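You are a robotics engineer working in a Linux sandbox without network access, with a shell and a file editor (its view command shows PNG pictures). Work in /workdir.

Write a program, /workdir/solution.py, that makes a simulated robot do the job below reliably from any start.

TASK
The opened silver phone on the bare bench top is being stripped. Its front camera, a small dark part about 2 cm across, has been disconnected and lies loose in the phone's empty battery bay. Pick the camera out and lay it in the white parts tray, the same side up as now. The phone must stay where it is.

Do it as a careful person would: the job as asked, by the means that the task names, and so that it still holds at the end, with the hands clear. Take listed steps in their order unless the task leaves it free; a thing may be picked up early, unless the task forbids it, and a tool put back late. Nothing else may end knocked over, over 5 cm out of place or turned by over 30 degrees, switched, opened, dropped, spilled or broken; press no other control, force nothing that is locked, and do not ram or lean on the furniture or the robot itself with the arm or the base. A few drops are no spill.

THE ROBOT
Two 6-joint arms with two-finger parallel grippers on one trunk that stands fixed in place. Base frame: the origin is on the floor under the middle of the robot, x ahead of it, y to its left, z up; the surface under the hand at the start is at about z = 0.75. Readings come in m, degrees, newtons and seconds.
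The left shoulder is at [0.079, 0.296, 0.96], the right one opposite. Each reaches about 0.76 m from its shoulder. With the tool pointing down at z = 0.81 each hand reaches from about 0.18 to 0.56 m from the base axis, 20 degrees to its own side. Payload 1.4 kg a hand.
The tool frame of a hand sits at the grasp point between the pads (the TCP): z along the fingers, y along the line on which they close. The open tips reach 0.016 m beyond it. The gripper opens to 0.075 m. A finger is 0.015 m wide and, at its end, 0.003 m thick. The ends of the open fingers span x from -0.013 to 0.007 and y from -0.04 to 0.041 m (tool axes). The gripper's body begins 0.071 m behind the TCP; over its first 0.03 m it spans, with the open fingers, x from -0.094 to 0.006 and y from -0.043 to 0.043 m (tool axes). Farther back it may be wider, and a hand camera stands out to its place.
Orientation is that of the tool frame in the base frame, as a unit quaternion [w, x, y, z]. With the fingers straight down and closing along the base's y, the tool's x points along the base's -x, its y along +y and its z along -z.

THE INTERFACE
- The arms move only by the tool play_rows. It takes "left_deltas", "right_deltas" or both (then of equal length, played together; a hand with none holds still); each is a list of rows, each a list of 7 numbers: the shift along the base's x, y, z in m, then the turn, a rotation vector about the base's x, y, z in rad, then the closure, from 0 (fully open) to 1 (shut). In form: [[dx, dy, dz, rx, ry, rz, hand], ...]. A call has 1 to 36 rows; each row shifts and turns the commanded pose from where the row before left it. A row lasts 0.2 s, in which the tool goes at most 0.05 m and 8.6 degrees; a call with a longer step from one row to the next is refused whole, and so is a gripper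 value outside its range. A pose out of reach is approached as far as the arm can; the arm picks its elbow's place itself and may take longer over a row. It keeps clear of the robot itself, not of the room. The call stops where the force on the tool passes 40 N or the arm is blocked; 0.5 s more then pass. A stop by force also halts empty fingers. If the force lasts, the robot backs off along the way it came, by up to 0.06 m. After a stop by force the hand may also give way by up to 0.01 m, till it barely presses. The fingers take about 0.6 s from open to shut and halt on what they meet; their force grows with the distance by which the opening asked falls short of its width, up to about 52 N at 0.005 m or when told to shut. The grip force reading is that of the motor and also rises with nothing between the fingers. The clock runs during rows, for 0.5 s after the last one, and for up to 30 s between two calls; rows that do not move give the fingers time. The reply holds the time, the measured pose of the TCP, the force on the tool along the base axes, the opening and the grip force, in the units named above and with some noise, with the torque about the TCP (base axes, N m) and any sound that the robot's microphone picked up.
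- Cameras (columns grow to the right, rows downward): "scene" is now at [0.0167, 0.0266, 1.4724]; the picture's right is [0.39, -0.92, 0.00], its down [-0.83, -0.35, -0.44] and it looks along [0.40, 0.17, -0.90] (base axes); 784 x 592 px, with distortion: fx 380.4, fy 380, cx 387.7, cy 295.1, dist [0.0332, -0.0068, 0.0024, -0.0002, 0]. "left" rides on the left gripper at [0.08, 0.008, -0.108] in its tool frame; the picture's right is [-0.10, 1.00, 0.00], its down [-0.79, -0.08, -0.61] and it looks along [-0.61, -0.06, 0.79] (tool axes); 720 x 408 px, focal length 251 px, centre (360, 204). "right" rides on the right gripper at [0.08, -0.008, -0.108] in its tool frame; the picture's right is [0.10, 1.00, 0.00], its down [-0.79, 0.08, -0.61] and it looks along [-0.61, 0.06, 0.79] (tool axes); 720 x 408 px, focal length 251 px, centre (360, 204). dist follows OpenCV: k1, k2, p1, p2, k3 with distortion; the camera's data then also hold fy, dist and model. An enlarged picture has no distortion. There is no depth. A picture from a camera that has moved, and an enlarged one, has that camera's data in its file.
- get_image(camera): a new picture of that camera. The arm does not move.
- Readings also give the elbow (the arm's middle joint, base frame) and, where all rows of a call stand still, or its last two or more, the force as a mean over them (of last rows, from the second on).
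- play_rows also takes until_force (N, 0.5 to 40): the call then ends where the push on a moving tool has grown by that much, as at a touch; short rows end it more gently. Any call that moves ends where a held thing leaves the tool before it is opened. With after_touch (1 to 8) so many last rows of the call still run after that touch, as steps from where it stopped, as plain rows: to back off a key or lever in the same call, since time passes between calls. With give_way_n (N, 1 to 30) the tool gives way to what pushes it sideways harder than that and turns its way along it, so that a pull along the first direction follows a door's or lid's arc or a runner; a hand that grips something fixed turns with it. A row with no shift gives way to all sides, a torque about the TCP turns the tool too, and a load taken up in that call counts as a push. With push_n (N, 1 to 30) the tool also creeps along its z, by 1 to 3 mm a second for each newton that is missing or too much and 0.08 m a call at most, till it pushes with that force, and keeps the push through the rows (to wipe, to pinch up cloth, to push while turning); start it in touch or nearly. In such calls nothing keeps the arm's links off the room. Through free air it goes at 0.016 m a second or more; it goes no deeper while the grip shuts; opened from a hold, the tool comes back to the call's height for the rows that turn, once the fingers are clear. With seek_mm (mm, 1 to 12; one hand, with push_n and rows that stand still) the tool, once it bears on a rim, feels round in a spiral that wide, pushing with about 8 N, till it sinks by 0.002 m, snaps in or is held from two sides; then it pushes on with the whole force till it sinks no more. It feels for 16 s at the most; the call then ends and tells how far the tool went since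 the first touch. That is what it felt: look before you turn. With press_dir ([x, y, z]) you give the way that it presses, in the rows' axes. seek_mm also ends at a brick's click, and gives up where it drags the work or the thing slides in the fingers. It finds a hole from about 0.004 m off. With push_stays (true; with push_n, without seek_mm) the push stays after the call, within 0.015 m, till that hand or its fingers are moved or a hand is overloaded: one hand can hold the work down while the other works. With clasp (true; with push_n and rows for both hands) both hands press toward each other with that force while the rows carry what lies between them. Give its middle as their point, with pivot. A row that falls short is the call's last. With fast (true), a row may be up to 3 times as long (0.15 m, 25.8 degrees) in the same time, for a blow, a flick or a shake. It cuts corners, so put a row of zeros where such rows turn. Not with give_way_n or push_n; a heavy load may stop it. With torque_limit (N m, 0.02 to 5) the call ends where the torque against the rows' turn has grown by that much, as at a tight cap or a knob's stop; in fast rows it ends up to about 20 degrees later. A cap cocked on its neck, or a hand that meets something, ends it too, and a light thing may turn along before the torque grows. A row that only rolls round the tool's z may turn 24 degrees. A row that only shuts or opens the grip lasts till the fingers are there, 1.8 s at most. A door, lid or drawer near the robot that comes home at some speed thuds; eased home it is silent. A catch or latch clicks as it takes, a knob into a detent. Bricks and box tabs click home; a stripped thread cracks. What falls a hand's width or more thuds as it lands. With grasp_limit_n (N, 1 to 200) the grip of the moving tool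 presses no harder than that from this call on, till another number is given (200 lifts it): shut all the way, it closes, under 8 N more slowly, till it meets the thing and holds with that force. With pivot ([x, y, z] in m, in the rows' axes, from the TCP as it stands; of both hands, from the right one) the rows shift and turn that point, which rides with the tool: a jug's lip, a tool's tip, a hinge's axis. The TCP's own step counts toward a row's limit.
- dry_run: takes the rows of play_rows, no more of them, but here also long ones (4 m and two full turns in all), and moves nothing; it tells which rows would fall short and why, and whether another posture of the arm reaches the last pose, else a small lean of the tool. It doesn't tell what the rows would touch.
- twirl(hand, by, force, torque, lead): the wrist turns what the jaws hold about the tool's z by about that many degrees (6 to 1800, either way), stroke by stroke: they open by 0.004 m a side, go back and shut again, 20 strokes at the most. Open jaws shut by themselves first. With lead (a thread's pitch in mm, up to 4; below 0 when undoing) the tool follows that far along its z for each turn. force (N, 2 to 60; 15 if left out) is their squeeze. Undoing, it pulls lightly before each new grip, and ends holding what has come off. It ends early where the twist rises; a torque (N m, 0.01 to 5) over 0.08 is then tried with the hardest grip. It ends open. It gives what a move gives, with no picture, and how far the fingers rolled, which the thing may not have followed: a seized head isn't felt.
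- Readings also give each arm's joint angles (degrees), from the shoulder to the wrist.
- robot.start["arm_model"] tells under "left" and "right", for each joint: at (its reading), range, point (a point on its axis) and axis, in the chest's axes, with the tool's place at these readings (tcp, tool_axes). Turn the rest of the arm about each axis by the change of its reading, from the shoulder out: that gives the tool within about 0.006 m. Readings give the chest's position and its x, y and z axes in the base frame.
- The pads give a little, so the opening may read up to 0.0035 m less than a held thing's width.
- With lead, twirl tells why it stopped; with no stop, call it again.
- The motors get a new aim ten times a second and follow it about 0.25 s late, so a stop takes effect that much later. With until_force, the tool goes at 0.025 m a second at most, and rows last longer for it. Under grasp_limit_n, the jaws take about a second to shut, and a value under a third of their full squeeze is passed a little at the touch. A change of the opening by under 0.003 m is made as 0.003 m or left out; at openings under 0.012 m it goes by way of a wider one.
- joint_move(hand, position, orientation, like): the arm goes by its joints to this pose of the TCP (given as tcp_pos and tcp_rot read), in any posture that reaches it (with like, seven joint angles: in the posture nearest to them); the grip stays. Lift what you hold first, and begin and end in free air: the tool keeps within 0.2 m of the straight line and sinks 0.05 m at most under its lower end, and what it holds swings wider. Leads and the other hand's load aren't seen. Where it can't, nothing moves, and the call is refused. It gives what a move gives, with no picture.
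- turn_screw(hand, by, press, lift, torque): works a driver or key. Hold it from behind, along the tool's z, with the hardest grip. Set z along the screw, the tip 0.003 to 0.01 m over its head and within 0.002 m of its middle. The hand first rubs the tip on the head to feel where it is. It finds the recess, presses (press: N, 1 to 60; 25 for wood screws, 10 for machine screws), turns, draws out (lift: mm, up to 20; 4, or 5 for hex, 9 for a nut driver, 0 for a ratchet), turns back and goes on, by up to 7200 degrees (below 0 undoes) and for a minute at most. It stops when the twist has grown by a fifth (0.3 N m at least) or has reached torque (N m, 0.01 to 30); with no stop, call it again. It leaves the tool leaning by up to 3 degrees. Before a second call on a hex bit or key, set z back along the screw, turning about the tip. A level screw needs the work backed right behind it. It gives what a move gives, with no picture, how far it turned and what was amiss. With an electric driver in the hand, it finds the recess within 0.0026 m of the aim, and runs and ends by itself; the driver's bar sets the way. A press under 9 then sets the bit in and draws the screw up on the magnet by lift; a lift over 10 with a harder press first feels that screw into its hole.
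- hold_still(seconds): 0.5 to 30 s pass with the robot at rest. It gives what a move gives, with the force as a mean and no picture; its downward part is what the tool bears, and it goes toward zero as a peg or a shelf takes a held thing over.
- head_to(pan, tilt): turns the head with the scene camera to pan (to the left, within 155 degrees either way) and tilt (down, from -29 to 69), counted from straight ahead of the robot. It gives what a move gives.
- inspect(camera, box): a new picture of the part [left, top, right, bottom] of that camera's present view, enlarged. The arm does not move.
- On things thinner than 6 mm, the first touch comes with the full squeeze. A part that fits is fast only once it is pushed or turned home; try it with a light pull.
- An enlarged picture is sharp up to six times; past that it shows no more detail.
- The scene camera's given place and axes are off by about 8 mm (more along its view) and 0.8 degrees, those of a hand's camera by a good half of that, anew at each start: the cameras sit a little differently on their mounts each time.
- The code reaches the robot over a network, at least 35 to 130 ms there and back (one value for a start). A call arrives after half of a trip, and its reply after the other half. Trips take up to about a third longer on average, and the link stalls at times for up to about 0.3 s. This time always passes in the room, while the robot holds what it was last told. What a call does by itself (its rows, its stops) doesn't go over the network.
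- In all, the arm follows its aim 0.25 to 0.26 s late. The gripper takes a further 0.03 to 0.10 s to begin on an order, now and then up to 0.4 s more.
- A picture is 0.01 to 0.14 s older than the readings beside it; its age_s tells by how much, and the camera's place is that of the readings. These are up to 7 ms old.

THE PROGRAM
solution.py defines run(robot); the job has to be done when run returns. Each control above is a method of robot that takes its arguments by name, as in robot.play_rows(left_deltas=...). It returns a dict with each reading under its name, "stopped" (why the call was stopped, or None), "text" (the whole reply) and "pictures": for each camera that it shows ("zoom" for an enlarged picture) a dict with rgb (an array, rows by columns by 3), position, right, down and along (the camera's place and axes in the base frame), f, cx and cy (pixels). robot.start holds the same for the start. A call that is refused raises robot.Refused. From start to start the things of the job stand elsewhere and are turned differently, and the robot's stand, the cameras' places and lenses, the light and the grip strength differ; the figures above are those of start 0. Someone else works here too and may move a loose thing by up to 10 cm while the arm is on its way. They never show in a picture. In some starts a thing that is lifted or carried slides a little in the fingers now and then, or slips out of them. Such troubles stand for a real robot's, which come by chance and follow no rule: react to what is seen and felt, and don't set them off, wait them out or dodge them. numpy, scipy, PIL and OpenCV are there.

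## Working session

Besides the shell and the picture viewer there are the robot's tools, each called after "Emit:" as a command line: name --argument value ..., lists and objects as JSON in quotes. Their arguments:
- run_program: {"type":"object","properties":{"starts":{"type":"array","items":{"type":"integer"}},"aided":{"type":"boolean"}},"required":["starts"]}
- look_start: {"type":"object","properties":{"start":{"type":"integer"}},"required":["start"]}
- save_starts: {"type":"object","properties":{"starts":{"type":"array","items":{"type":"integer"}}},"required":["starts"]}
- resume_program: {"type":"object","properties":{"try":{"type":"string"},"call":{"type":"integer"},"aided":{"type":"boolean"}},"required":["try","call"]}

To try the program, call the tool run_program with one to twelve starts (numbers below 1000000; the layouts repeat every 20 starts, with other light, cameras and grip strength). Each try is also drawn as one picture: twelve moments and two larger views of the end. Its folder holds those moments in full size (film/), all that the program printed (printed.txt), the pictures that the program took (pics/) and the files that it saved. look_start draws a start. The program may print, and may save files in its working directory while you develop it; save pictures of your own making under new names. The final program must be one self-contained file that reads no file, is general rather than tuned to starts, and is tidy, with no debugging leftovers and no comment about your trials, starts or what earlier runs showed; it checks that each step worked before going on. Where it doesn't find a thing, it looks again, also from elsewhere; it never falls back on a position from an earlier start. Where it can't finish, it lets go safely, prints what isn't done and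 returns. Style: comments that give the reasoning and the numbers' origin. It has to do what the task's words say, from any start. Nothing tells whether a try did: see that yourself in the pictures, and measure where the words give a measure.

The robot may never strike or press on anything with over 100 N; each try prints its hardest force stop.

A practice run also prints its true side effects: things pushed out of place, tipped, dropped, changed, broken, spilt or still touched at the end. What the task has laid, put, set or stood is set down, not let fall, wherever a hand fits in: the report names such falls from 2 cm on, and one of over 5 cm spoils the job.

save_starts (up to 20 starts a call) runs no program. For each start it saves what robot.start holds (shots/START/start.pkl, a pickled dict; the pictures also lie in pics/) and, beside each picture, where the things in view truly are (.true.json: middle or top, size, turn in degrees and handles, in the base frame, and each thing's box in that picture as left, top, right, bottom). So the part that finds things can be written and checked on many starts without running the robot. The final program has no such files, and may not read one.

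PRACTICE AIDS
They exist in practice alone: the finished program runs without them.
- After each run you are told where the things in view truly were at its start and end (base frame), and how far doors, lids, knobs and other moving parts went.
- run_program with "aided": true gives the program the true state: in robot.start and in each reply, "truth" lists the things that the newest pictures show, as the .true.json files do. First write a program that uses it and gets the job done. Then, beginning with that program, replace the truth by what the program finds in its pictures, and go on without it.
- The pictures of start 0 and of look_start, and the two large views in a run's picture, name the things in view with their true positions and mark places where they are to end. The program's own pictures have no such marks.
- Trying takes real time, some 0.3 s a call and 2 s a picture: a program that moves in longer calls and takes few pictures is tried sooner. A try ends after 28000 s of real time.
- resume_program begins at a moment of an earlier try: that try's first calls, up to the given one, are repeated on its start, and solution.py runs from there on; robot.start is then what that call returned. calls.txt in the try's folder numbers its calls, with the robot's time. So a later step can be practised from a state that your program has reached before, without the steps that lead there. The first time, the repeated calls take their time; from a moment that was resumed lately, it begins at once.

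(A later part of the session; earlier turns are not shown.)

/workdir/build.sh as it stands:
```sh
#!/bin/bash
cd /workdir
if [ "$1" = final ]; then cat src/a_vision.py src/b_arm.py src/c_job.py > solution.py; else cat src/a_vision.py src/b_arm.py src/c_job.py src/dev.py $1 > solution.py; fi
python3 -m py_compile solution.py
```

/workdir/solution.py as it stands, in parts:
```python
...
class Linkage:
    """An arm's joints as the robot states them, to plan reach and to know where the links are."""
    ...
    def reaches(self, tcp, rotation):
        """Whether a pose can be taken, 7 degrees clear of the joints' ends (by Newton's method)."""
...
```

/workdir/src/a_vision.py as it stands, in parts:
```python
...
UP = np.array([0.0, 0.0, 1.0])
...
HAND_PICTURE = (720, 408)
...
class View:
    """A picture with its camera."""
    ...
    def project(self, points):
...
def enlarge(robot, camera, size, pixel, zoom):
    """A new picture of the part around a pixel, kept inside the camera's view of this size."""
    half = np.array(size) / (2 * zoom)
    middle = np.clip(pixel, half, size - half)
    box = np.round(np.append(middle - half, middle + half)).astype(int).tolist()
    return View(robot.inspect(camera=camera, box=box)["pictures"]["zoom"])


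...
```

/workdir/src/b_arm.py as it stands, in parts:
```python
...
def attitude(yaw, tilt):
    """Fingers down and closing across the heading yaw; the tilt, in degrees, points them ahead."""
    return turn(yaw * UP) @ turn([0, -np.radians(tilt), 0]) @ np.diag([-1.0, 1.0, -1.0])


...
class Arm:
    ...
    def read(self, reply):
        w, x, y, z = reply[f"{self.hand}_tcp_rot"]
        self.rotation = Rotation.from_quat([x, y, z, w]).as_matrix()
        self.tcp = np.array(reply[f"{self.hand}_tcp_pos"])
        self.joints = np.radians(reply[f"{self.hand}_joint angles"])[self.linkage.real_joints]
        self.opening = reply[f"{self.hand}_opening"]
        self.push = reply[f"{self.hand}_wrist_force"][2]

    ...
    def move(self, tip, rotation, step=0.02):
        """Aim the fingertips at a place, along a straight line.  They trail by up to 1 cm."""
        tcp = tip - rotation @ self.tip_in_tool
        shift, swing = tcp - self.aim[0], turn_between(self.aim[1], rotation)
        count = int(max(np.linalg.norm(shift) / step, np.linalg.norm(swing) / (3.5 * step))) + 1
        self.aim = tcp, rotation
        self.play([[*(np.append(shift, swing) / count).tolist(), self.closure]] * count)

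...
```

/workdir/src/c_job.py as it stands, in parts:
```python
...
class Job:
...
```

```bash
cd /workdir && ls runs | tail -8; ls runs/020_start42 runs/020_start42/pics runs/020_start42/film; cat runs/020_start42/dev.txt | cut -c1-200 | head -120
```

```text
018_start46
018_start63
018_start66
019_start43
019_start46
020_start41
020_start42
020_start44
runs/020_start42:
calls.txt
dev.txt
film
film.png
pics
printed.txt
solution.py

runs/020_start42/film:
00_0s.png
01_43s.png
02_73s.png
03_104s.png
04_134s.png
05_180s.png
06_230s.png
07_257s.png
08_284s.png
09_322s.png
10_354s.png
11_379s.png

runs/020_start42/pics:
000_left.json
000_left.png
000_right.json
000_right.png
000_scene.json
000_scene.png
005_scene.json
005_scene.png
006_zoom.json
006_zoom.png
010_zoom.json
010_zoom.png
012_zoom.json
012_zoom.png
015_zoom.json
015_zoom.png
018_zoom.json
018_zoom.png
029_zoom.json
029_zoom.png
044_zoom.json
044_zoom.png
065_scene.json
065_scene.png
066_zoom.json
066_zoom.png
067_zoom.json
067_zoom.png
068_zoom.json
068_zoom.png
071_scene.json
071_scene.png
072_zoom.json
072_zoom.png
073_zoom.json
073_zoom.png
074_zoom.json
074_zoom.png
077_scene.json
077_scene.png
078_zoom.json
078_zoom.png
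079_zoom.json
079_zoom.png
080_zoom.json
080_zoom.png
083_scene.json
083_scene.png
084_zoom.json
084_zoom.png
085_zoom.json
085_zoom.png
086_zoom.json
086_zoom.png
089_scene.json
089_scene.png
090_zoom.json
090_zoom.png
091_zoom.json
091_zoom.png
092_zoom.json
092_zoom.png
095_scene.json
095_scene.png
096_zoom.json
096_zoom.png
097_zoom.json
097_zoom.png
098_zoom.json
098_zoom.png
101_scene.json
101_scene.png
102_zoom.json
102_zoom.png
103_zoom.json
103_zoom.png
104_zoom.json
104_zoom.png
107_scene.json
107_scene.png
108_zoom.json
108_zoom.png
109_zoom.json
109_zoom.png
110_zoom.json
110_zoom.png
113_scene.json
113_scene.png
114_zoom.json
114_zoom.png
115_zoom.json
115_zoom.png
116_zoom.json
116_zoom.png
119_scene.json
119_scene.png
120_zoom.json
120_zoom.png
121_zoom.json
121_zoom.png
122_zoom.json
122_zoom.png
125_scene.json
125_scene.png
126_zoom.json
126_zoom.png
127_zoom.json
127_zoom.png
128_zoom.json
128_zoom.png
131_scene.json
131_scene.png
132_zoom.json
132_zoom.png
133_zoom.json
133_zoom.png
134_zoom.json
134_zoom.png
137_scene.json
137_scene.png
138_zoom.json
138_zoom.png
139_zoom.json
139_zoom.png
140_zoom.json
140_zoom.png
143_scene.json
143_scene.png
144_zoom.json
144_zoom.png
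145_zoom.json
145_zoom.png
146_zoom.json
146_zoom.png
148_scene.json
148_scene.png
149_zoom.json
149_zoom.png
150_zoom.json
150_zoom.png
151_zoom.json
151_zoom.png
153_scene.json
153_scene.png
154_zoom.json
154_zoom.png
155_zoom.json
155_zoom.png
156_zoom.json
156_zoom.png
158_scene.json
158_scene.png
159_zoom.json
159_zoom.png
160_zoom.json
160_zoom.png
161_zoom.json
161_zoom.png
163_scene.json
163_scene.png
164_zoom.json
164_zoom.png
165_zoom.json
165_zoom.png
166_zoom.json
166_zoom.png
168_scene.json
168_scene.png
169_zoom.json
169_zoom.png
170_zoom.json
170_zoom.png
171_zoom.json
171_zoom.png
173_scene.json
173_scene.png
174_zoom.json
174_zoom.png
175_zoom.json
175_zoom.png
176_zoom.json
176_zoom.png
178_scene.json
178_scene.png
179_zoom.json
179_zoom.png
180_zoom.json
180_zoom.png
181_zoom.json
181_zoom.png
183_scene.json
183_scene.png
184_zoom.json
184_zoom.png
185_zoom.json
185_zoom.png
186_zoom.json
186_zoom.png
188_scene.json
188_scene.png
189_zoom.json
189_zoom.png
190_zoom.json
190_zoom.png
191_zoom.json
191_zoom.png
193_scene.json
193_scene.png
194_zoom.json
194_zoom.png
195_zoom.json
195_zoom.png
196_zoom.json
196_zoom.png
198_scene.json
198_scene.png
199_zoom.json
199_zoom.png
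200_zoom.json
200_zoom.png
201_zoom.json
201_zoom.png
203_scene.json
203_scene.png
204_zoom.json
204_zoom.png
205_zoom.json
205_zoom.png
206_zoom.json
206_zoom.png
208_scene.json
208_scene.png
209_zoom.json
209_zoom.png
210_zoom.json
210_zoom.png
211_zoom.json
211_zoom.png
213_scene.json
213_scene.png
214_zoom.json
214_zoom.png
215_zoom.json
215_zoom.png
216_zoom.json
216_zoom.png
218_scene.json
218_scene.png
219_zoom.json
219_zoom.png
220_zoom.json
220_zoom.png
221_zoom.json
221_zoom.png
223_scene.json
223_scene.png
224_zoom.json
224_zoom.png
225_zoom.json
225_zoom.png
226_zoom.json
226_zoom.png
228_scene.json
228_scene.png
229_zoom.json
229_zoom.png
230_zoom.json
230_zoom.png
231_zoom.json
231_zoom.png
233_scene.json
233_scene.png
234_zoom.json
234_zoom.png
235_zoom.json
235_zoom.png
236_zoom.json
236_zoom.png
238_scene.json
238_scene.png
239_zoom.json
239_zoom.png
240_zoom.json
240_zoom.png
241_zoom.json
241_zoom.png
243_scene.json
243_scene.png
244_zoom.json
244_zoom.png
245_zoom.json
245_zoom.png
246_zoom.json
246_zoom.png
248_scene.json
248_scene.png
249_zoom.json
249_zoom.png
250_zoom.json
250_zoom.png
251_zoom.json
251_zoom.png
253_scene.json
253_scene.png
254_zoom.json
254_zoom.png
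255_zoom.json
255_zoom.png
256_zoom.json
256_zoom.png
258_scene.json
258_scene.png
259_zoom.json
259_zoom.png
260_zoom.json
260_zoom.png
261_zoom.json
261_zoom.png
263_scene.json
263_scene.png
264_zoom.json
264_zoom.png
265_zoom.json
265_zoom.png
266_zoom.json
266_zoom.png
268_scene.json
268_scene.png
269_zoom.json
269_zoom.png
270_zoom.json
270_zoom.png
271_zoom.json
271_zoom.png
273_scene.json
273_scene.png
274_zoom.json
274_zoom.png
275_zoom.json
275_zoom.png
276_zoom.json
276_zoom.png
278_scene.json
278_scene.png
279_zoom.json
279_zoom.png
280_zoom.json
280_zoom.png
281_zoom.json
281_zoom.png
283_scene.json
283_scene.png
284_zoom.json
284_zoom.png
285_zoom.json
285_zoom.png
286_zoom.json
286_zoom.png
288_scene.json
288_scene.png
289_zoom.json
289_zoom.png
290_zoom.json
290_zoom.png
291_zoom.json
291_zoom.png
293_scene.json
293_scene.png
294_zoom.json
294_zoom.png
295_zoom.json
295_zoom.png
296_zoom.json
296_zoom.png
298_scene.json
298_scene.png
299_zoom.json
299_zoom.png
300_zoom.json
300_zoom.png
301_zoom.json
301_zoom.png
   move l tip [260.7, 310.2, 930.4] lead [0.7, 0.2, 0.4] open 75.0 Fz 1.5 t 2.4
   move r tip [260.5, -311.6, 930.0] lead [0.5, -1.6, 0.0] open 75.0 Fz 1.6 t 5.0
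== clear_hands None
  #4 get_image scene camera [476.0, 99.0, 753.0] -90  phone [480.0, 90.0, 753.0] -90 s tray [451.0, -92.0, 757.0] 121
   find_phone Found([490.0, 78.0] 0 0.79)
   find_tray Found([456.0, -104.0] 30 0.94)
  #5 inspect scene camera [476.0, 99.0, 753.0] -90  phone [480.0, 90.0, 753.0] -90 s tray [451.0, -92.0, 757.0] 121
   match_part Found([487.2, 89.7] -2 0.82)
   room_for_fingers 0.0088
   room_for_fingers 0.0074
   room_for_fingers 0.0083
   room_for_fingers 0.0213
   choose_grasp Grasp(left -2 6)
open_to tip [260.4, 310.2, 930.2] open 75.0 grip 0.0
   move l tip [370.0, 84.9, 900.8] lead [-0.4, 1.1, 0.8] open 75.0 Fz -1.9 t 13.7
  #8 inspect left camera [476.0, 99.0, 753.0] -90  phone [480.0, 90.0, 753.0] -90 s tray [451.0, -92.0, 757.0] 121
   find_fingertips None
   move l tip [397.5, 121.8, 875.2] lead [2.4, -1.1, 5.2] open 75.0 Fz 3.4 t 15.0
  #10 inspect left camera [476.0, 99.0, 753.0] -90  phone [480.0, 90.0, 753.0] -90 s tray [451.0, -92.0, 757.0] 121
   find_fingertips [7.0, 3.3, 14.7]
== measure_fingertips None
open_to tip [396.9, 125.6, 874.4] open 17.3 grip 0.0
   move l tip [487.2, 92.0, 794.7] lead [-0.0, -1.0, 2.4] open 17.3 Fz 0.6 t 18.6
  #13 inspect left camera [476.0, 99.0, 753.0] -90  phone [480.0, 90.0, 753.0] -90 s tray [451.0, -92.0, 757.0] 121
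   locate_camera (R[-1.3, -1.2, 1.7], [408.1, 80.6, 905.5])
   match_part Found([479.0, 108.2] -2 0.85)
sight_part tip-spot [8.2, -16.2, 41.9] yaw -2 offset [-8.2, 18.5, 1.8]
   move l tip [478.6, 106.5, 776.3] lead [-0.4, -1.7, 1.5] open 17.3 Fz -0.3 t 20.5
  #15 inspect left camera [476.0, 99.0, 753.0] -90  phone [480.0, 90.0, 753.0] -90 s tray [451.0, -92.0, 757.0] 121
   locate_camera (R[-1.1, -1.2, 1.8], [403.3, 94.9, 889.0])
   match_part Found([478.6, 108.1] -2 0.85)
sight_part tip-spot [-0.0, -1.5, 23.0] yaw -2 offset [-8.5, 18.3, 2.3]
== approach (Grasp(left -2 6), [478.6, 108.1, 753.3])
   move l tip [479.8, 106.4, 775.6] lead [0.5, -2.6, 2.9] open 17.3 Fz 1.3 t 22.2
   move l tip [479.1, 107.7, 772.7] lead [0.1, -2.1, 2.0] open 17.3 Fz 0.6 t 23.0
   move l tip [479.9, 107.4, 772.2] lead [0.9, -2.6, 3.4] open 17.3 Fz 2.3 t 23.8
   move l tip [479.5, 108.3, 770.8] lead [0.9, -2.0, 4.0] open 17.3 Fz 2.3 t 24.6
   move l tip [480.5, 107.8, 770.7] lead [2.1, -2.4, 5.9] open 17.3 Fz 1.3 t 25.4
   move l tip [479.6, 107.5, 768.2] lead [1.9, -2.8, 5.4] open 17.3 Fz 2.1 t 26.2
   move l tip [479.6, 107.8, 766.8] lead [2.0, -2.8, 6.0] open 17.3 Fz 1.5 t 27.0
   move l tip [479.9, 108.0, 765.3] lead [2.6, -2.8, 6.5] open 17.3 Fz 0.6 t 27.8
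   move l tip [479.7, 107.9, 763.2] lead [2.7, -2.9, 6.4] open 17.3 Fz 2.6 t 28.6
  #25 inspect left camera [476.0, 99.0, 753.0] -90  phone [480.0, 90.0, 753.0] -90 s tray [451.0, -92.0, 757.0] 121
   locate_camera (R[-0.6, -1.5, 2.1], [403.3, 95.6, 875.4])
   match_part Found([478.3, 107.6] -2 0.83)
sight_part tip-spot [1.4, 0.2, 10.2] yaw -2 offset [-8.9, 18.1, 2.0]
   move l tip [480.0, 107.7, 762.0] lead [3.5, -3.0, 7.2] open 17.3 Fz 2.2 t 30.2
   move l tip [478.9, 108.3, 758.4] lead [2.9, -2.4, 5.6] open 17.3 Fz 1.4 t 30.9
   move l tip [478.5, 107.7, 756.7] lead [2.6, -2.6, 5.9] open 17.3 Fz 0.9 t 31.8
   move l tip [477.4, 109.0, 754.0] lead [1.4, -1.3, 5.2] open 17.3 Fz 1.6 t 32.6
   move l tip [476.8, 108.7, 753.1] lead [0.0, -0.9, 6.4] open 17.3 Fz 1.4 t 33.4
   move l tip [477.1, 108.6, 753.0] lead [-0.7, -0.4, 8.3] open 17.3 Fz 2.1 t 34.2
   move l tip [478.2, 108.4, 753.1] lead [-0.4, -0.1, 10.4] open 17.3 Fz 3.0 t 35.0
   move l tip [478.2, 108.2, 752.9] lead [-0.7, 0.1, 12.2] open 17.3 Fz 3.3 t 35.8
   move l tip [478.1, 108.1, 752.9] lead [-1.0, 0.3, 14.1] open 17.3 Fz 4.4 t 36.6
   move l tip [478.2, 108.3, 752.8] lead [-1.3, 0.8, 16.0] open 17.3 Fz 5.7 t 37.3
   move l tip [477.7, 107.5, 752.2] lead [-2.0, 0.3, 17.4] open 17.3 Fz 6.8 t 38.1
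   move l tip [478.0, 108.0, 752.5] lead [-1.7, 0.8, 15.7] open 17.3 Fz 5.9 t 38.9
touch_down tip [478.0, 108.0, 752.5] open 17.3 grip 0.0
  #38 inspect left camera [477.0, 99.0, 753.0] -90  phone [480.0, 90.0, 753.0] -90 s tray [451.0, -92.0, 757.0] 121
   match_part Found([479.0, 106.6] -2 0.75)
sight_part tip-spot [-0.9, 1.4, 0.0] yaw -2 offset [-8.9, 18.1, 2.0]
== straddle 0.7525
shut tip [479.1, 107.0, 753.3] open 9.5 grip 12.5
   move l tip [479.2, 107.3, 753.8] lead [0.1, 0.3, 0.5] open 9.5 Fz 0.4 t 42.9
   move l tip [478.1, 107.1, 754.3] lead [-0.9, 0.2, -3.0] open 9.5 Fz -1.0 t 43.6
   move l tip [478.8, 107.1, 756.9] lead [-0.7, 0.2, -2.4] open 9.5 Fz -1.2 t 44.4
   move l tip [478.7, 106.6, 757.3] lead [-0.9, -0.3, -4.0] open 9.5 Fz -1.2 t 45.2
   move l tip [477.9, 108.0, 758.4] lead [-1.9, 0.9, -4.9] open 9.5 Fz -1.5 t 46.0
   move l tip [477.2, 107.4, 759.3] lead [-3.2, 0.8, -6.0] open 9.5 Fz -2.1 t 46.8
   move l tip [478.3, 107.3, 760.7] lead [-3.0, 0.9, -6.6] open 9.5 Fz -2.5 t 47.6
   move l tip [478.6, 107.9, 761.5] lead [-3.1, 1.6, -7.8] open 9.5 Fz -1.9 t 48.4
   move l tip [478.6, 107.5, 763.3] lead [-3.4, 1.7, -8.0] open 9.5 Fz -1.6 t 49.2
   move l tip [478.8, 107.6, 764.6] lead [-3.4, 2.0, -8.7] open 9.5 Fz -0.9 t 50.0
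   move l tip [478.7, 107.8, 786.5] lead [-3.5, 2.1, -10.5] open 9.5 Fz -2.4 t 51.1
rise tip [478.7, 107.8, 786.5] open 9.5 grip 12.2
== pick (Grasp(left -2 6), Release([478.0, 108.0, 752.5] -2 6))
STOPPED stopped in row 4 (left hand): the held thing left the tool; the commanded pose is now the measured one
!! move Setback('the left arm: stopped in row 4 (left hand): the held thing left the tool; the commanded pose is now the measured one')
open_to tip [470.1, 51.1, 786.7] open 17.0 grip 0.1
   move l tip [262.5, 310.7, 930.0] lead [2.5, 0.7, 0.0] open 17.0 Fz 1.1 t 57.9
== clear_hands None
  #55 get_image scene camera [469.0, 111.0, 753.0] 131  phone [480.0, 90.0, 753.0] -90 s tray [451.0, -92.0, 757.0] 121
   find_phone Found([490.0, 78.0] 0 0.86)
   find_tray Found([456.0, -104.0] 30 0.94)
  #56 inspect scene camera [469.0, 111.0, 753.0] 131  phone [480.0, 90.0, 753.0] -90 s tray [451.0, -92.0, 757.0] 121
   match_part Found([485.2, 99.2] 344 0.56)
  #57 inspect scene camera [469.0, 111.0, 753.0] 131  phone [480.0, 90.0, 753.0] -90 s tray [451.0, -92.0, 757.0] 121
   match_part Found([485.2, 98.9] 342 0.56)
  #58 inspect scene camera [469.0, 111.0, 753.0] 131  phone [480.0, 90.0, 753.0] -90 s tray [451.0, -92.0, 757.0] 121
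   match_part Found([379.5, -91.0] 300 0.48)
  #60 get_image scene camera [469.0, 111.0, 753.0] 131  phone [480.0, 90.0, 753.0] -90 s tray [451.0, -92.0, 757.0] 121
   find_phone Found([490.0, 74.0] 0 0.82)
   find_tray Found([456.0, -108.0] 30 0.93)
  #61 inspect scene camera [469.0, 111.0, 753.0] 131  phone [480.0, 90.0, 753.0] -90 s tray [451.0, -92.0, 757.0] 121
   match_part Found([485.2, 94.9] 340 0.56)
  #62 inspect scene camera [469.0, 111.0, 753.0] 131  phone [480.0, 90.0, 753.0] -90 s tray [451.0, -92.0, 757.0] 121
   match_part Found([485.2, 94.9] 342 0.56)
  #63 inspect scene camera [469.0, 111.0, 753.0] 131  phone [480.0, 90.0, 753.0] -90 s tray [451.0, -92.0, 757.0] 121
   match_part Found([379.3, -94.8] 288 0.48)
  #65 get_image scene camera [469.0, 111.0, 753.0] 131  phone [480.0, 90.0, 753.0] -90 s tray [451.0, -92.0, 757.0] 121
   find_phone Found([488.0, 76.0] 0 0.82)
   find_tray Found([456.0, -104.0] 30 0.94)
  #66 inspect scene camera [469.0, 111.0, 753.0] 131  phone [480.0, 90.0, 753.0] -90 s tray [451.0, -92.0, 757.0] 121
   match_part Found([483.5, 97.5] 340 0.55)
  #67 inspect scene camera [469.0, 111.0, 753.0] 131  phone [480.0, 90.0, 753.0] -90 s tray [451.0, -92.0, 757.0] 121
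   match_part Found([483.3, 97.7] 342 0.56)
  #68 inspect scene camera [469.0, 111.0, 753.0] 131  phone [480.0, 90.0, 753.0] -90 s tray [451.0, -92.0, 757.0] 121
   match_part Found([378.6, -91.6] 290 0.47)
== clear_hands None
  #70 get_image scene camera [469.0, 111.0, 753.0] 131  phone [480.0, 90.0, 753.0] -90 s tray [451.0, -92.0, 757.0] 121
   find_phone Found([490.0, 78.0] 0 0.83)
   find_tray Found([456.0, -104.0] 30 0.93)
  #71 inspect scene camera [469.0, 111.0, 753.0] 131  phone [480.0, 90.0, 753.0] -90 s tray [451.0, -92.0, 757.0] 121
   match_part Found([485.2, 99.2] 344 0.56)
  #72 inspect scene camera [469.0, 111.0, 753.0] 131  phone [480.0, 90.0, 753.0] -90 s tray [451.0, -92.0, 757.0] 121
   match_part Found([485.2, 99.2] 344 0.56)
  #73 inspect scene camera [469.0, 111.0, 753.0] 131  phone [480.0, 90.0, 753.0] -90 s tray [451.0, -92.0, 757.0] 121
   match_part Found([379.3, -91.0] 300 0.48)
  #75 get_image scene camera [469.0, 111.0, 753.0] 131  phone [480.0, 90.0, 753.0] -90 s tray [451.0, -92.0, 757.0] 121
```

```bash
cd /workdir && python3 mont.py /tmp/m.png 3 runs/020_start42/pics/006_zoom.png runs/020_start42/pics/066_zoom.png runs/020_start42/pics/044_zoom.png $(ls runs/020_start41/pics/*zoom.png | tail -3 | head -2) $(ls runs/020_start44/pics/*zoom.png | tail -3 | head -1); cat mont.py; grep -n -E "STOPPED|!!|shut|== pick" runs/020_start41/dev.txt runs/020_start44/dev.txt | cut -c1-220| head -20
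```

```text
import sys
from PIL import Image, ImageDraw
out=sys.argv[1]; cols=int(sys.argv[2]); fs=sys.argv[3:]
ims=[Image.open(f).convert('RGB') for f in fs]
w=max(i.width for i in ims); h=max(i.height for i in ims)
rows=(len(ims)+cols-1)//cols
W=Image.new('RGB',(w*cols,h*rows))
d=ImageDraw.Draw(W)
for k,i in enumerate(ims):
    W.paste(i,((k%cols)*w,(k//cols)*h)); d.text(((k%cols)*w+3,(k//cols)*h+3),fs[k][-40:],fill=(255,255,0))
W.save(out)
runs/020_start41/dev.txt:59:shut tip [426.6, 98.9, 759.2] open 10.6 grip 11.4
runs/020_start41/dev.txt:69:== pick (Grasp(left 0 6), Release([426.1, 99.4, 759.0] 0 6))
runs/020_start41/dev.txt:73:!! carry DROP tray -7
runs/020_start44/dev.txt:56:shut tip [420.9, 95.6, 764.7] open 9.6 grip 9.7
runs/020_start44/dev.txt:67:== pick (Grasp(left 0 6), Release([420.1, 96.6, 764.3] 0 6))
runs/020_start44/dev.txt:68:STOPPED stopped in row 4 (left hand): the held thing left the tool; the commanded pose is now the measured one
runs/020_start44/dev.txt:69:!! move Setback('the left arm: stopped in row 4 (left hand): the held thing left the tool; the commanded pose is now the measured one')
```

View /tmp/m.png

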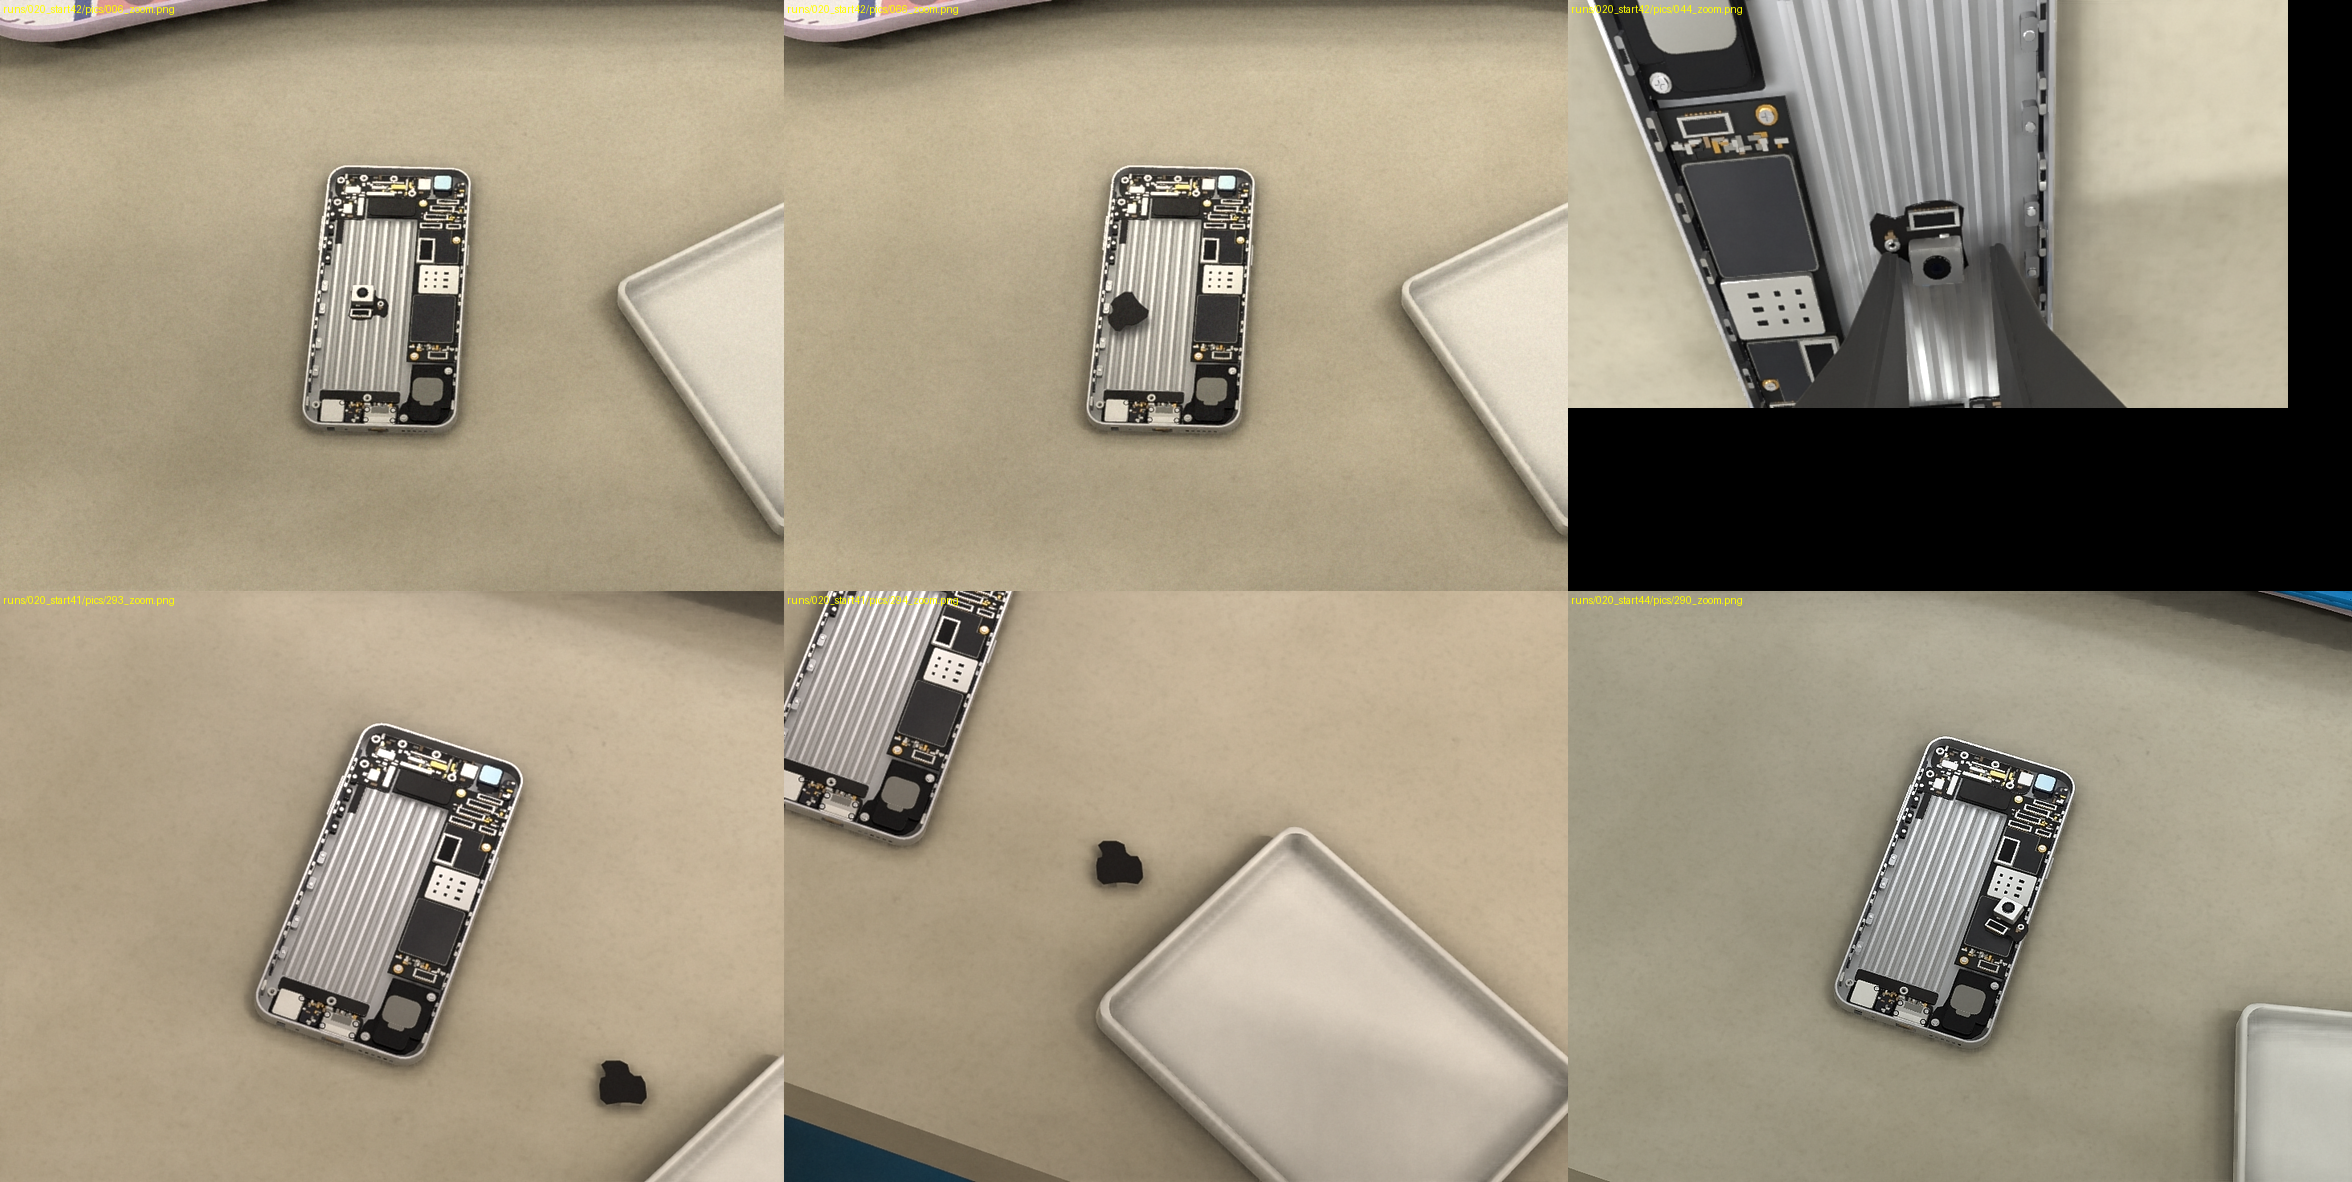

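```bash
cd /workdir && python3 - <<'E'
import glob,re
for d in sorted(glob.glob('runs/01[4-9]_*')+glob.glob('runs/020*')):
    try: L=open(d+'/dev.txt').read().split('\n')
    except: continue
    out=[];last=None
    for i,l in enumerate(L):
        if l.startswith('== straddle'): last=float(l.split()[2])*1e3
        if l.startswith('== pick'): 
            g=re.search(r'Grasp\((\w+) (-?\d+) (\d+)',l); out.append('pick %s t%s'%(g.group(1)[0],g.group(3)))
            m=re.search(r'tip \[(.*?)\] lead \[(.*?)\]',L[i+1])
            if m: out.append('carry lead z %s'%m.group(2).split(',')[2])
        if l.startswith('== carry'):
            g=re.search(r'\] (-?\d+) (\d+)',l); out.append('rel t%s'%g.group(2))
            for k in L[i:]:
                if k.startswith('touch_down'):
                    z=float(re.search(r'\[(.*?)\]',k).group(1).split(',')[2]); out.append('dz %.1f'%(z-last-2)); break
        if 'left the tool' in l and l.startswith('STOP'): out.append('SLIP '+l[8:26]+' after '+L[i-1][:28])
    if '019' not in d: print(d[5:],' | '.join(out))
E
cat shots/0/pics/*scene.true.json 2>/dev/null | head -c 1200; ls shots/0 shots/0/pics
```

```text
{"time_s": 0.0, "things": [{"name": "front camera", "centre": [0.476, 0.149, 0.753], "size": [0.018, 0.017, 0.004], "yaw": -90.0, "tilt": 0, "foot_top_z": [0.751, 0.755], "box": [405, 243, 413, 251]}, {"name": "white parts tray", "top": [0.422, -0.036, 0.753], "size": [0.1, 0.13], "yaw": -24.0}, {"name": "opened phone", "centre": [0.48, 0.14, 0.753], "size": [0.067, 0.138, 0.007], "yaw": -90.0, "tilt": 0, "foot_top_z": [0.75, 0.757], "box": [391, 220, 437, 275]}, {"name": "parts tray", "centre": [0.422, -0.036, 0.757], "size": [0.11, 0.14, 0.014], "yaw": -24.0, "tilt": 0, "foot_top_z": [0.75, 0.764], "box": [441, 259, 522,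 333]}, {"name": "speaker module", "centre": [0.43, 0.12, 0.753], "size": [0.022, 0.029, 0.004], "yaw": -90.0, "tilt": 0, "foot_top_z": [0.751, 0.756], "box": [408, 261, 421, 274]}, {"name": "logic board", "centre": [0.49, 0.132, 0.753], "size": [0.045, 0.087, 0.004], "yaw": -90.0, "tilt": 0, "foot_top_z": [0.751, 0.755], "box": [413, 228, 435, 263]}, {"name": "speaker module", "centre": [0.699, 0.306, 0.8], "size": [0.022, 0.029, 0.004], "yaw": -85.0, "tilt": 0, "foot_top_z": [0.797, 0.802], "box": [380, 142, 392, 151]}, {"name": "fan dial", "centre": [0.566, 0.5shots/0:
pics
start.pkl

shots/0/pics:
000_left.json
000_left.png
000_left.true.json
000_right.json
000_right.png
000_right.true.json
000_scene.json
000_scene.png
000_scene.true.jsonTraceback (most recent call last):
  File "<stdin>", line 13, in <module>
AttributeError: 'NoneType' object has no attribute 'group'
```

```bash
cd /workdir && sed -n 50,75p runs/020_start41/calls.txt | cut -c1-140; cat show.py; cat lib.py
```

```text
50 53.7 s inspect
51 55.1 s inspect
52 56.3 s inspect
53 58.7 s head_to
54 58.7 s get_image
55 59.2 s inspect
56 60.4 s inspect
57 61.9 s inspect
58 65.1 s head_to
59 65.1 s get_image
60 65.9 s inspect
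61 67.9 s inspect
62 69.8 s inspect
63 72.9 s head_to
64 73.0 s get_image
65 73.5 s inspect
66 75.1 s inspect
67 76.8 s inspect
68 79.2 s head_to
69 79.2 s get_image
70 79.7 s inspect
71 81.0 s inspect
72 82.3 s inspect
73 84.8 s head_to
74 84.9 s get_image
75 85.4 s inspect
import re,sys,glob,numpy as np
for d in sorted(sum([glob.glob(f"/workdir/runs/{p}*") for p in sys.argv[1:]],[]),key=lambda d:(d.split('/')[-1][:3],int(d.split('start')[-1]))):
    out=[];ph=[];cam=None;tr=[];pend=None
    for l in open(d+"/dev.txt"):
        m=re.search(r" phone \[(.*?)\] (-?\d+)",l)
        if m: ph.append(np.array(eval(m[1])+(float(m[2]),)))
        m=re.search(r" camera \[(.*?)\] (-?\d+)",l)
        if m: cam=np.array(eval(m[1]))
        m=re.search(r" tray \[(.*?)\] (-?\d+)",l)
        if m and eval(m[1])[0]<600: tr.append(np.array(eval(m[1])+(float(m[2]),)))
        if l.startswith("== approach"): out.append(re.search(r"Grasp\((.*?)\)",l)[1].replace("left","L").replace("right","R").replace(" ","/"))
        elif l.startswith("sight_part"):
            v=eval(re.search(r"\[.*?\]",l)[0])
            if v[2]<2.0: out.append("s(%.1f,%.1f,%.1f)"%tuple(v))
        elif l.startswith("shut"): out.append("shut"+re.search(r"open (\S+)",l)[1])
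        elif l.startswith("== carry"): out.append("rel"+l.strip().split()[-1][:-1])
        elif l.startswith("   find_tray"): out.append("T"+l.strip().split()[-1].strip(")"))
        elif l.startswith("   bench_release"): out.append("BENCH")
        elif l.startswith("STOPPED"): out.append("STOP:"+l[8:].split(":")[1][:28])
        elif re.match(r"!! (pick|carry|set_down|clear_hands|choose_grasp) ",l): out.append("!!"+l.strip()[3:70])
        elif l.startswith("   find_fingertips None"): out.append("tipsNone")
        elif l.startswith("   locate_camera None"): out.append("pnpNone")
        elif l.startswith("cpu"): out.append(l.strip().replace(" ",""))
    loc=None
    if tr:
        a=np.radians(tr[-1][3]+90); e=(cam-tr[-1][:3])[:2]; loc=np.round([e@[np.cos(a),np.sin(a)],e@[-np.sin(a),np.cos(a)]]).astype(int).tolist()
    print(d.split('/')[-1]," ".join(out),"| phone",(ph[-1]-ph[0])[[0,1,3]].astype(int).tolist(),"tray",tr and (tr[-1]-tr[0])[[0,1,3]].astype(int).tolist(),"part in tray",loc,cam[2])
import numpy as np, cv2, pickle, json
from scipy.spatial.transform import Rotation as Rot
def loadpic(base):
    j=json.load(open(base+'.json')); p={k:(np.array(v) if isinstance(v,list) else v) for k,v in j.items()}
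    p['rgb']=cv2.imread(base+'.png')[:,:,::-1].copy(); return p
def project(p,X):
    d=np.asarray(X)-p['position']; z=d@p['along']; x=d@p['right']/z; y=d@p['down']/z
    if p.get('dist') is not None:
        k1,k2,p1,p2,k3=p['dist']; r2=x*x+y*y; s=1+k1*r2+k2*r2*r2+k3*r2**3
        x,y=x*s+2*p1*x*y+p2*(r2+2*x*x), y*s+p1*(r2+2*y*y)+2*p2*x*y
    return np.stack([p['cx']+p['f']*x,p['cy']+p.get('fy',p['f'])*y],-1)
def rect(p,c,z,hx,hy,res):
    xs=c[0]+hx-np.arange(int(2*hx/res))*res; ys=c[1]+hy-np.arange(int(2*hy/res))*res
    X=np.stack(np.broadcast_arrays(xs[:,None],ys[None,:],z),-1)
    uv=project(p,X).astype(np.float32)-0.5
    return cv2.remap(p['rgb'],uv[...,0],uv[...,1],cv2.INTER_CUBIC)
def save(f,im): cv2.imwrite(f,im[:,:,::-1] if im.ndim==3 else im)
```

```bash
cd /workdir && python3 - <<'E'
import glob,re
for d in sorted(glob.glob('runs/01[1-8]_*')+glob.glob('runs/020*')):
    try: L=open(d+'/dev.txt').read().split('\n')
    except: continue
    out=[];last=None
    for i,l in enumerate(L):
      try:
        if l.startswith('shut'): last=float(re.search(r'\[(.*?)\]',l).group(1).split(',')[2])
        if l.startswith('== pick'): 
            m=re.search(r'tip \[(.*?)\] lead \[(.*?)\]',L[i+1])
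            m0=re.search(r'lead \[(.*?)\]',L[i-2])
            if m: out.append('lead z %s->%s'%(m0.group(1).split(',')[2],m.group(2).split(',')[2]))
        if l.startswith('== carry'):
            out.append('rel t%s'%l.split()[-1])
            for k in L[i:]:
                if k.startswith('touch_down'):
                    z=float(re.search(r'\[(.*?)\]',k).group(1).split(',')[2]); out.append('dz %.1f'%(z-last-2)); break
        if 'left the tool' in l and l.startswith('STOP'): out.append('SLIP '+l[19:26]+' after '+L[i-1][:34])
      except Exception as e: out.append('?')
    print(d[5:],' | '.join(out))
E
grep -n "" runs/020_start41/calls.txt | sed -n 38,50p
```

```text
011_start23 
012_start23 
012_start28 
013_start23 lead z  -10.2-> 4.4 | rel t-12.0]) | dz -0.3
013_start26 lead z  -8.3-> -4.9 | rel t2.0]) | dz -2.3
013_start28 lead z  -6.0-> 3.4 | rel t-10.5]) | dz 5.9
013_start34 lead z  -10.1-> 3.2 | rel t-14.2]) | dz 4.8
014_start26 lead z  -12.5-> -6.1 | rel t4.1]) | dz -4.1
014_start46 rel t-0.9]) | dz -0.1 | SLIP row 5 ( after == pick (Grasp(right 354 6), (0, [ | lead z  -10.0-> -5.1 | rel t1.2]) | dz 0.2
015_start46 
016_start26 
016_start40 
016_start43 
017_start37 
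017_start60 
017_start63 
018_start39 lead z  -7.0-> 5.6 | rel t27) | dz 11.4
018_start46 SLIP row 14  after == pick (Grasp(left 2 12), Release | lead z  -10.8-> -4.5 | rel t6) | dz 4.2
018_start63 SLIP row 11  after == pick (Grasp(left 0 15), Release
018_start66 lead z  -12.2-> 2.5 | rel t39) | dz 21.8
020_start41 lead z  -7.2-> 2.8
020_start42 SLIP row 4 ( after == pick (Grasp(left -2 6), Release
020_start44 SLIP row 4 ( after == pick (Grasp(left 0 6), Release(
38:38 39.0 s play_rows
39:39 39.8 s play_rows
40:40 40.5 s play_rows
41:41 41.3 s play_rows
42:42 42.0 s play_rows
43:43 43.4 s play_rows
44:44 45.6 s play_rows
45:45 46.3 s play_rows
46:46 47.5 s play_rows
47:47 52.1 s play_rows
48:48 53.2 s head_to
49:49 53.2 s get_image
50:50 53.7 s inspect
```

```bash
cd /workdir && cat > src/exp5.py <<'E'

def run(robot):
    print([k for k in robot.start.keys() if 'left' not in k and 'right' not in k])
    r=robot.get_image(camera="scene")
    t=[t for t in r["truth"] if t["name"]=="front camera"][0]; print(t)
    job=Job(robot); arm=job.arms[0]
    c=np.array(t["centre"])
    for yaw,tilt in ((-50,30),(10,30),(-100,20)):
        R=attitude(np.radians(yaw),tilt)
        d=np.array([np.cos(np.radians(yaw)),np.sin(np.radians(yaw)),0])
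        try:
            arm.move(c+0.10*UP-0.03*d,R)
            arm.move(c+0.035*UP-0.03*d,R)
            v=View(robot.get_image(camera="left")["pictures"]["left"])
            enlarge(robot,"left",HAND_PICTURE,v.project(c),3)
            arm.move(c+0.10*UP-0.03*d,R)
        except Setback as e: print(e)
E
./build.sh src/exp5.py
```

```text
(no output)
```

Emit:
resume_program --try "020_start41" --call 48 --aided true

```text
start 41: the program ran to its end; ended at 75 s after 16 calls; force stops 0; side effects: front camera tipped; picture: runs/021_start41/film.png
truly, at the start (base frame, m): front camera middle [0.426, 0.099, 0.753], turned -90.0 degrees; white parts tray top [0.337, -0.108, 0.753], turned -27.0 degrees; opened phone middle [0.43, 0.09, 0.753], turned -90.0 degrees; speaker module middle [0.38, 0.07, 0.753], turned -90.0 degrees; parts tray middle [0.337, -0.108, 0.757], turned -27.0 degrees; logic board middle [0.439, 0.082, 0.753], turned -90.0 degrees; rear camera middle [0.491, 0.07, 0.753], turned -90.0 degrees; opened phone middle [0.697, 0.28, 0.8], turned -85.0 degrees
truly, at the end (base frame, m): front camera middle [0.382, -0.015, 0.752], turned 21.0 degrees; white parts tray top [0.337, -0.108, 0.753], turned -27.0 degrees; opened phone middle [0.43, 0.09, 0.753], turned -90.0 degrees; speaker module middle [0.38, 0.07, 0.753], turned -90.0 degrees; phone screw middle [0.399, 0.077, 0.753], turned -90.0 degrees; phone screw middle [0.368, 0.079, 0.753], turned -90.0 degrees; logic board middle [0.44, 0.082, 0.753], turned -90.0 degrees; rear camera middle [0.491, 0.07, 0.753], turned -90.0 degrees; parts tray middle [0.337, -0.108, 0.757], turned -27.0 degrees; tweezer arm middle [0.709, -0.136, 0.792], turned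 to 3.2 degrees (shut 0.0, open 3.0); repair mat middle [0.75, 0.0, 0.786], turned -88.0 degrees; lap desk middle [0.767, 0.028, 0.766], turned -90.0 degrees; logic board middle [0.707, 0.273, 0.799], turned -85.0 degrees; opened phone middle [0.697, 0.28, 0.8], turned -85.0 degrees; opened phone middle [0.709, 0.278, 0.793], turned -81.0 degrees; mobile phone middle [0.71, 0.274, 0.786], turned -88.0 degrees
truly, parts that move: fan rotor turns from 0 (shut) to 360 (open) degrees: -0.2 at the start, -0.2 to -0.2 on the way, -0.2 at the end; tilting fan head turns from 0 (shut) to 30 (open) degrees: -0 at the start, -0 to -0 on the way, -0 at the end; tweezer arm turns from 0 (shut) to 3 (open) degrees: 3.2 at the start, 3.2 to 3.2 on the way, 3.2 at the end; brass-capped screwdriver swivel turns from 0 (shut) to 360 (open) degrees: -0.2 at the start, -0.2 to -0.2 on the way, -0.2 at the end; right folding leg turns from 0 (shut) to 102 (open) degrees: 0.1 at the start, 0.1 to 0.1 on the way, 0.1 at the end; left folding leg turns from 0 (shut) to 102 (open) degrees: 0.1 at the start, 0.1 to 0.1 on the way, 0.1 at the end
['stopped', 'text', 'time', 'chest position', 'chest axes', 'head pan, tilt', 'truth', 'pictures', 'arm_model']
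{'name': 'front camera', 'centre': [0.382, -0.015, 0.752], 'size': [0.018, 0.017, 0.004], 'yaw': 21.0, 'tilt': 180, 'foot_top_z': [0.75, 0.754]}
```

```bash
cd /workdir && ls runs/021_start41/pics | grep zoom.png; python3 mont.py /tmp/m.png 2 $(ls runs/021_start41/pics/*zoom.png | tail -3)
```

```text
064_zoom.png
070_zoom.png
076_zoom.png
```

View /tmp/m.png

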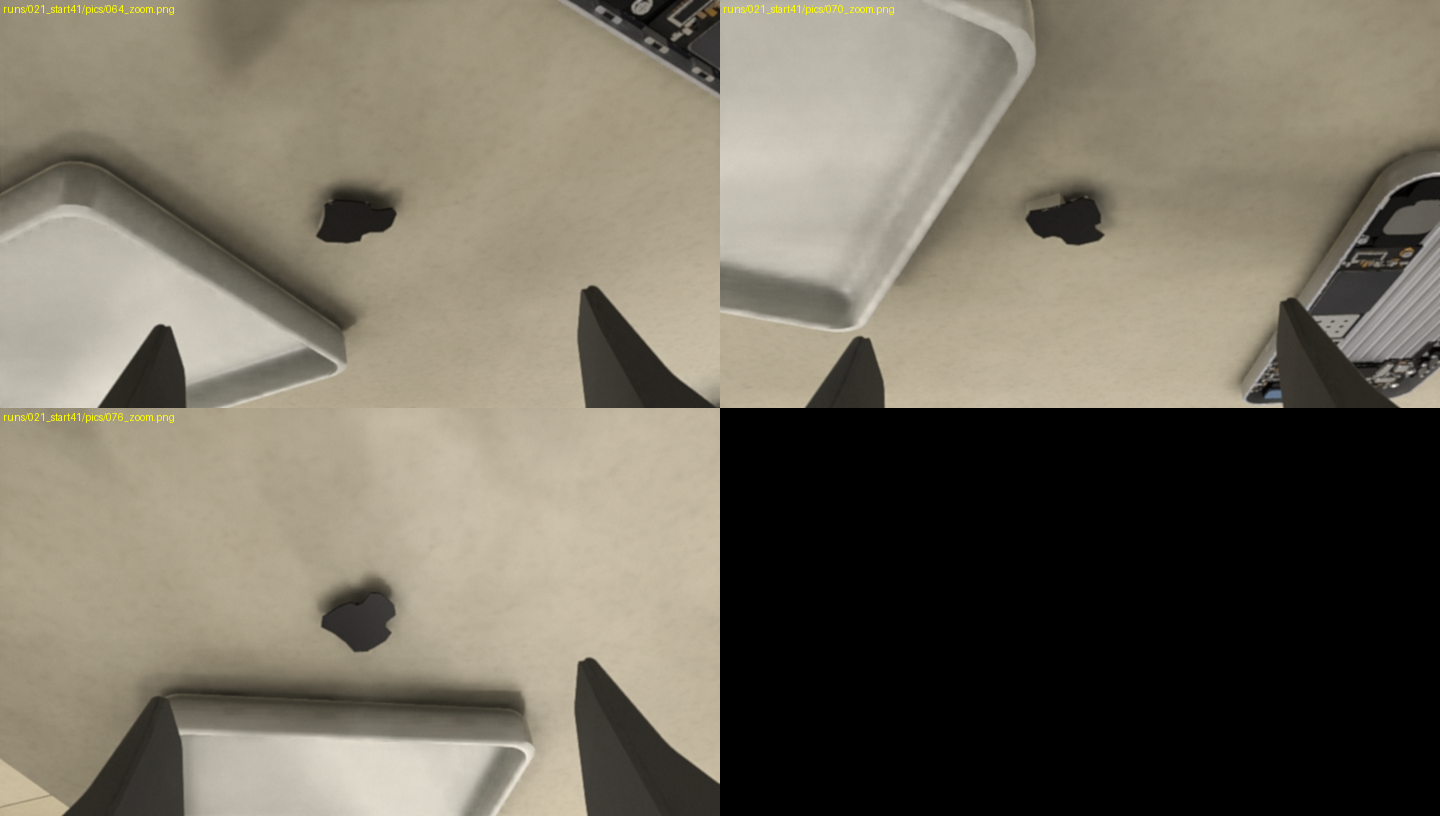

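```bash
cd /workdir && ./build.sh final && python3 - <<'E'
import pickle,numpy as np
import solution as S
st=pickle.load(open('shots/1/start.pkl','rb'))
L=S.Linkage(st,'left'); print(np.degrees(L.limits).round().tolist(), L.points[0], st['arm_model']['left'].keys())
for tilt in (36,-40):
  for rel in (0,45,90,135,180,-45,-90,-135):
    row=''
    for r in np.arange(0.15,0.66,0.025):
        d=np.array([np.cos(-0.7),np.sin(-0.7)]); xy=L.points[0,:2]+r*d
        R=S.attitude(-0.7+np.radians(rel),tilt)
        row+='#' if L.reaches(np.append(xy,0.765)-R@S.STATED_TIP,R) else '.'
    print(tilt,'%4d'%rel,row)
print('         0.15 at first char, 25 mm steps')
E
python3 - <<'E'
import json,glob
for s in (0,1,2,3,4,5):
    t=json.load(open(f'/workdir/shots/{s}/pics/000_scene.true.json'))['things']
    print(s,[(x['name'][:10],x['centre'][:2],x['size'][:2],x['foot_top_z'][1]) for x in t if 'centre' in x and x['size'][0]>0.05 and x['name'] not in('logic board',)])
E
```

```text
[[-148.0, 173.0], [-88.0, 118.0], [2.0, 175.0], [-88.0, 88.0], [2.0, 178.0], [-118.0, 118.0]] [0.0598 0.3001 0.919 ] dict_keys(['at', 'range', 'point', 'axis', 'slides', 'tcp', 'tool_axes'])
36    0 ....################.
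36   45 ..#################..
36   90 ...############......
36  135 .....................
36  180 .....................
36  -45 ..#################..
36  -90 ...############......
36 -135 .....................
-40    0 #####................
-40   45 #######..............
-40   90 ##############.......
-40  135 #######..............
-40  180 .....................
-40  -45 #######..............
-40  -90 ##############.......
-40 -135 #######..............
         0.15 at first char, 25 mm stepsTraceback (most recent call last):
  File "<stdin>", line 4, in <module>
KeyError: 'size'
```

View /workdir/runs/020_start41/pics/005_scene.png

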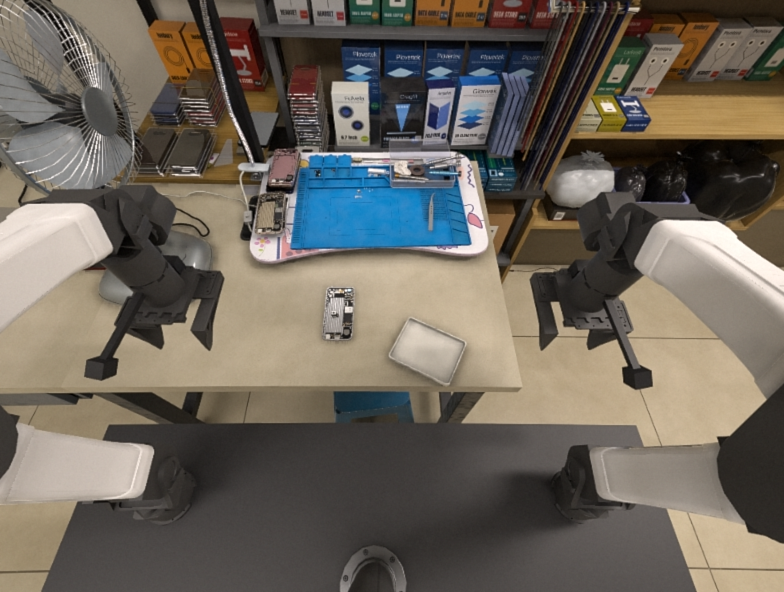

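```bash
cd /workdir && python3 -c "
from PIL import Image
print(Image.open('runs/021_start41/film/03_62s.png').size if 0 else '')
"; ls runs/021_start41/film runs/021_start41/pics; python3 mont.py /tmp/m.png 3 $(ls runs/021_start41/film/*.png | sed -n '7p;9p;11p') $(ls runs/018_start66/film/*.png | sed -n '4p;8p;10p')
```

```text
runs/021_start41/film:
00_0s.png
01_6s.png
02_18s.png
03_24s.png
04_29s.png
05_34s.png
06_46s.png
07_52s.png
08_53s.png
09_58s.png
10_72s.png
11_75s.png

runs/021_start41/pics:
059_scene.json
059_scene.png
063_left.json
063_left.png
064_zoom.json
064_zoom.png
069_left.json
069_left.png
070_zoom.json
070_zoom.png
075_left.json
075_left.png
076_zoom.json
076_zoom.png
```

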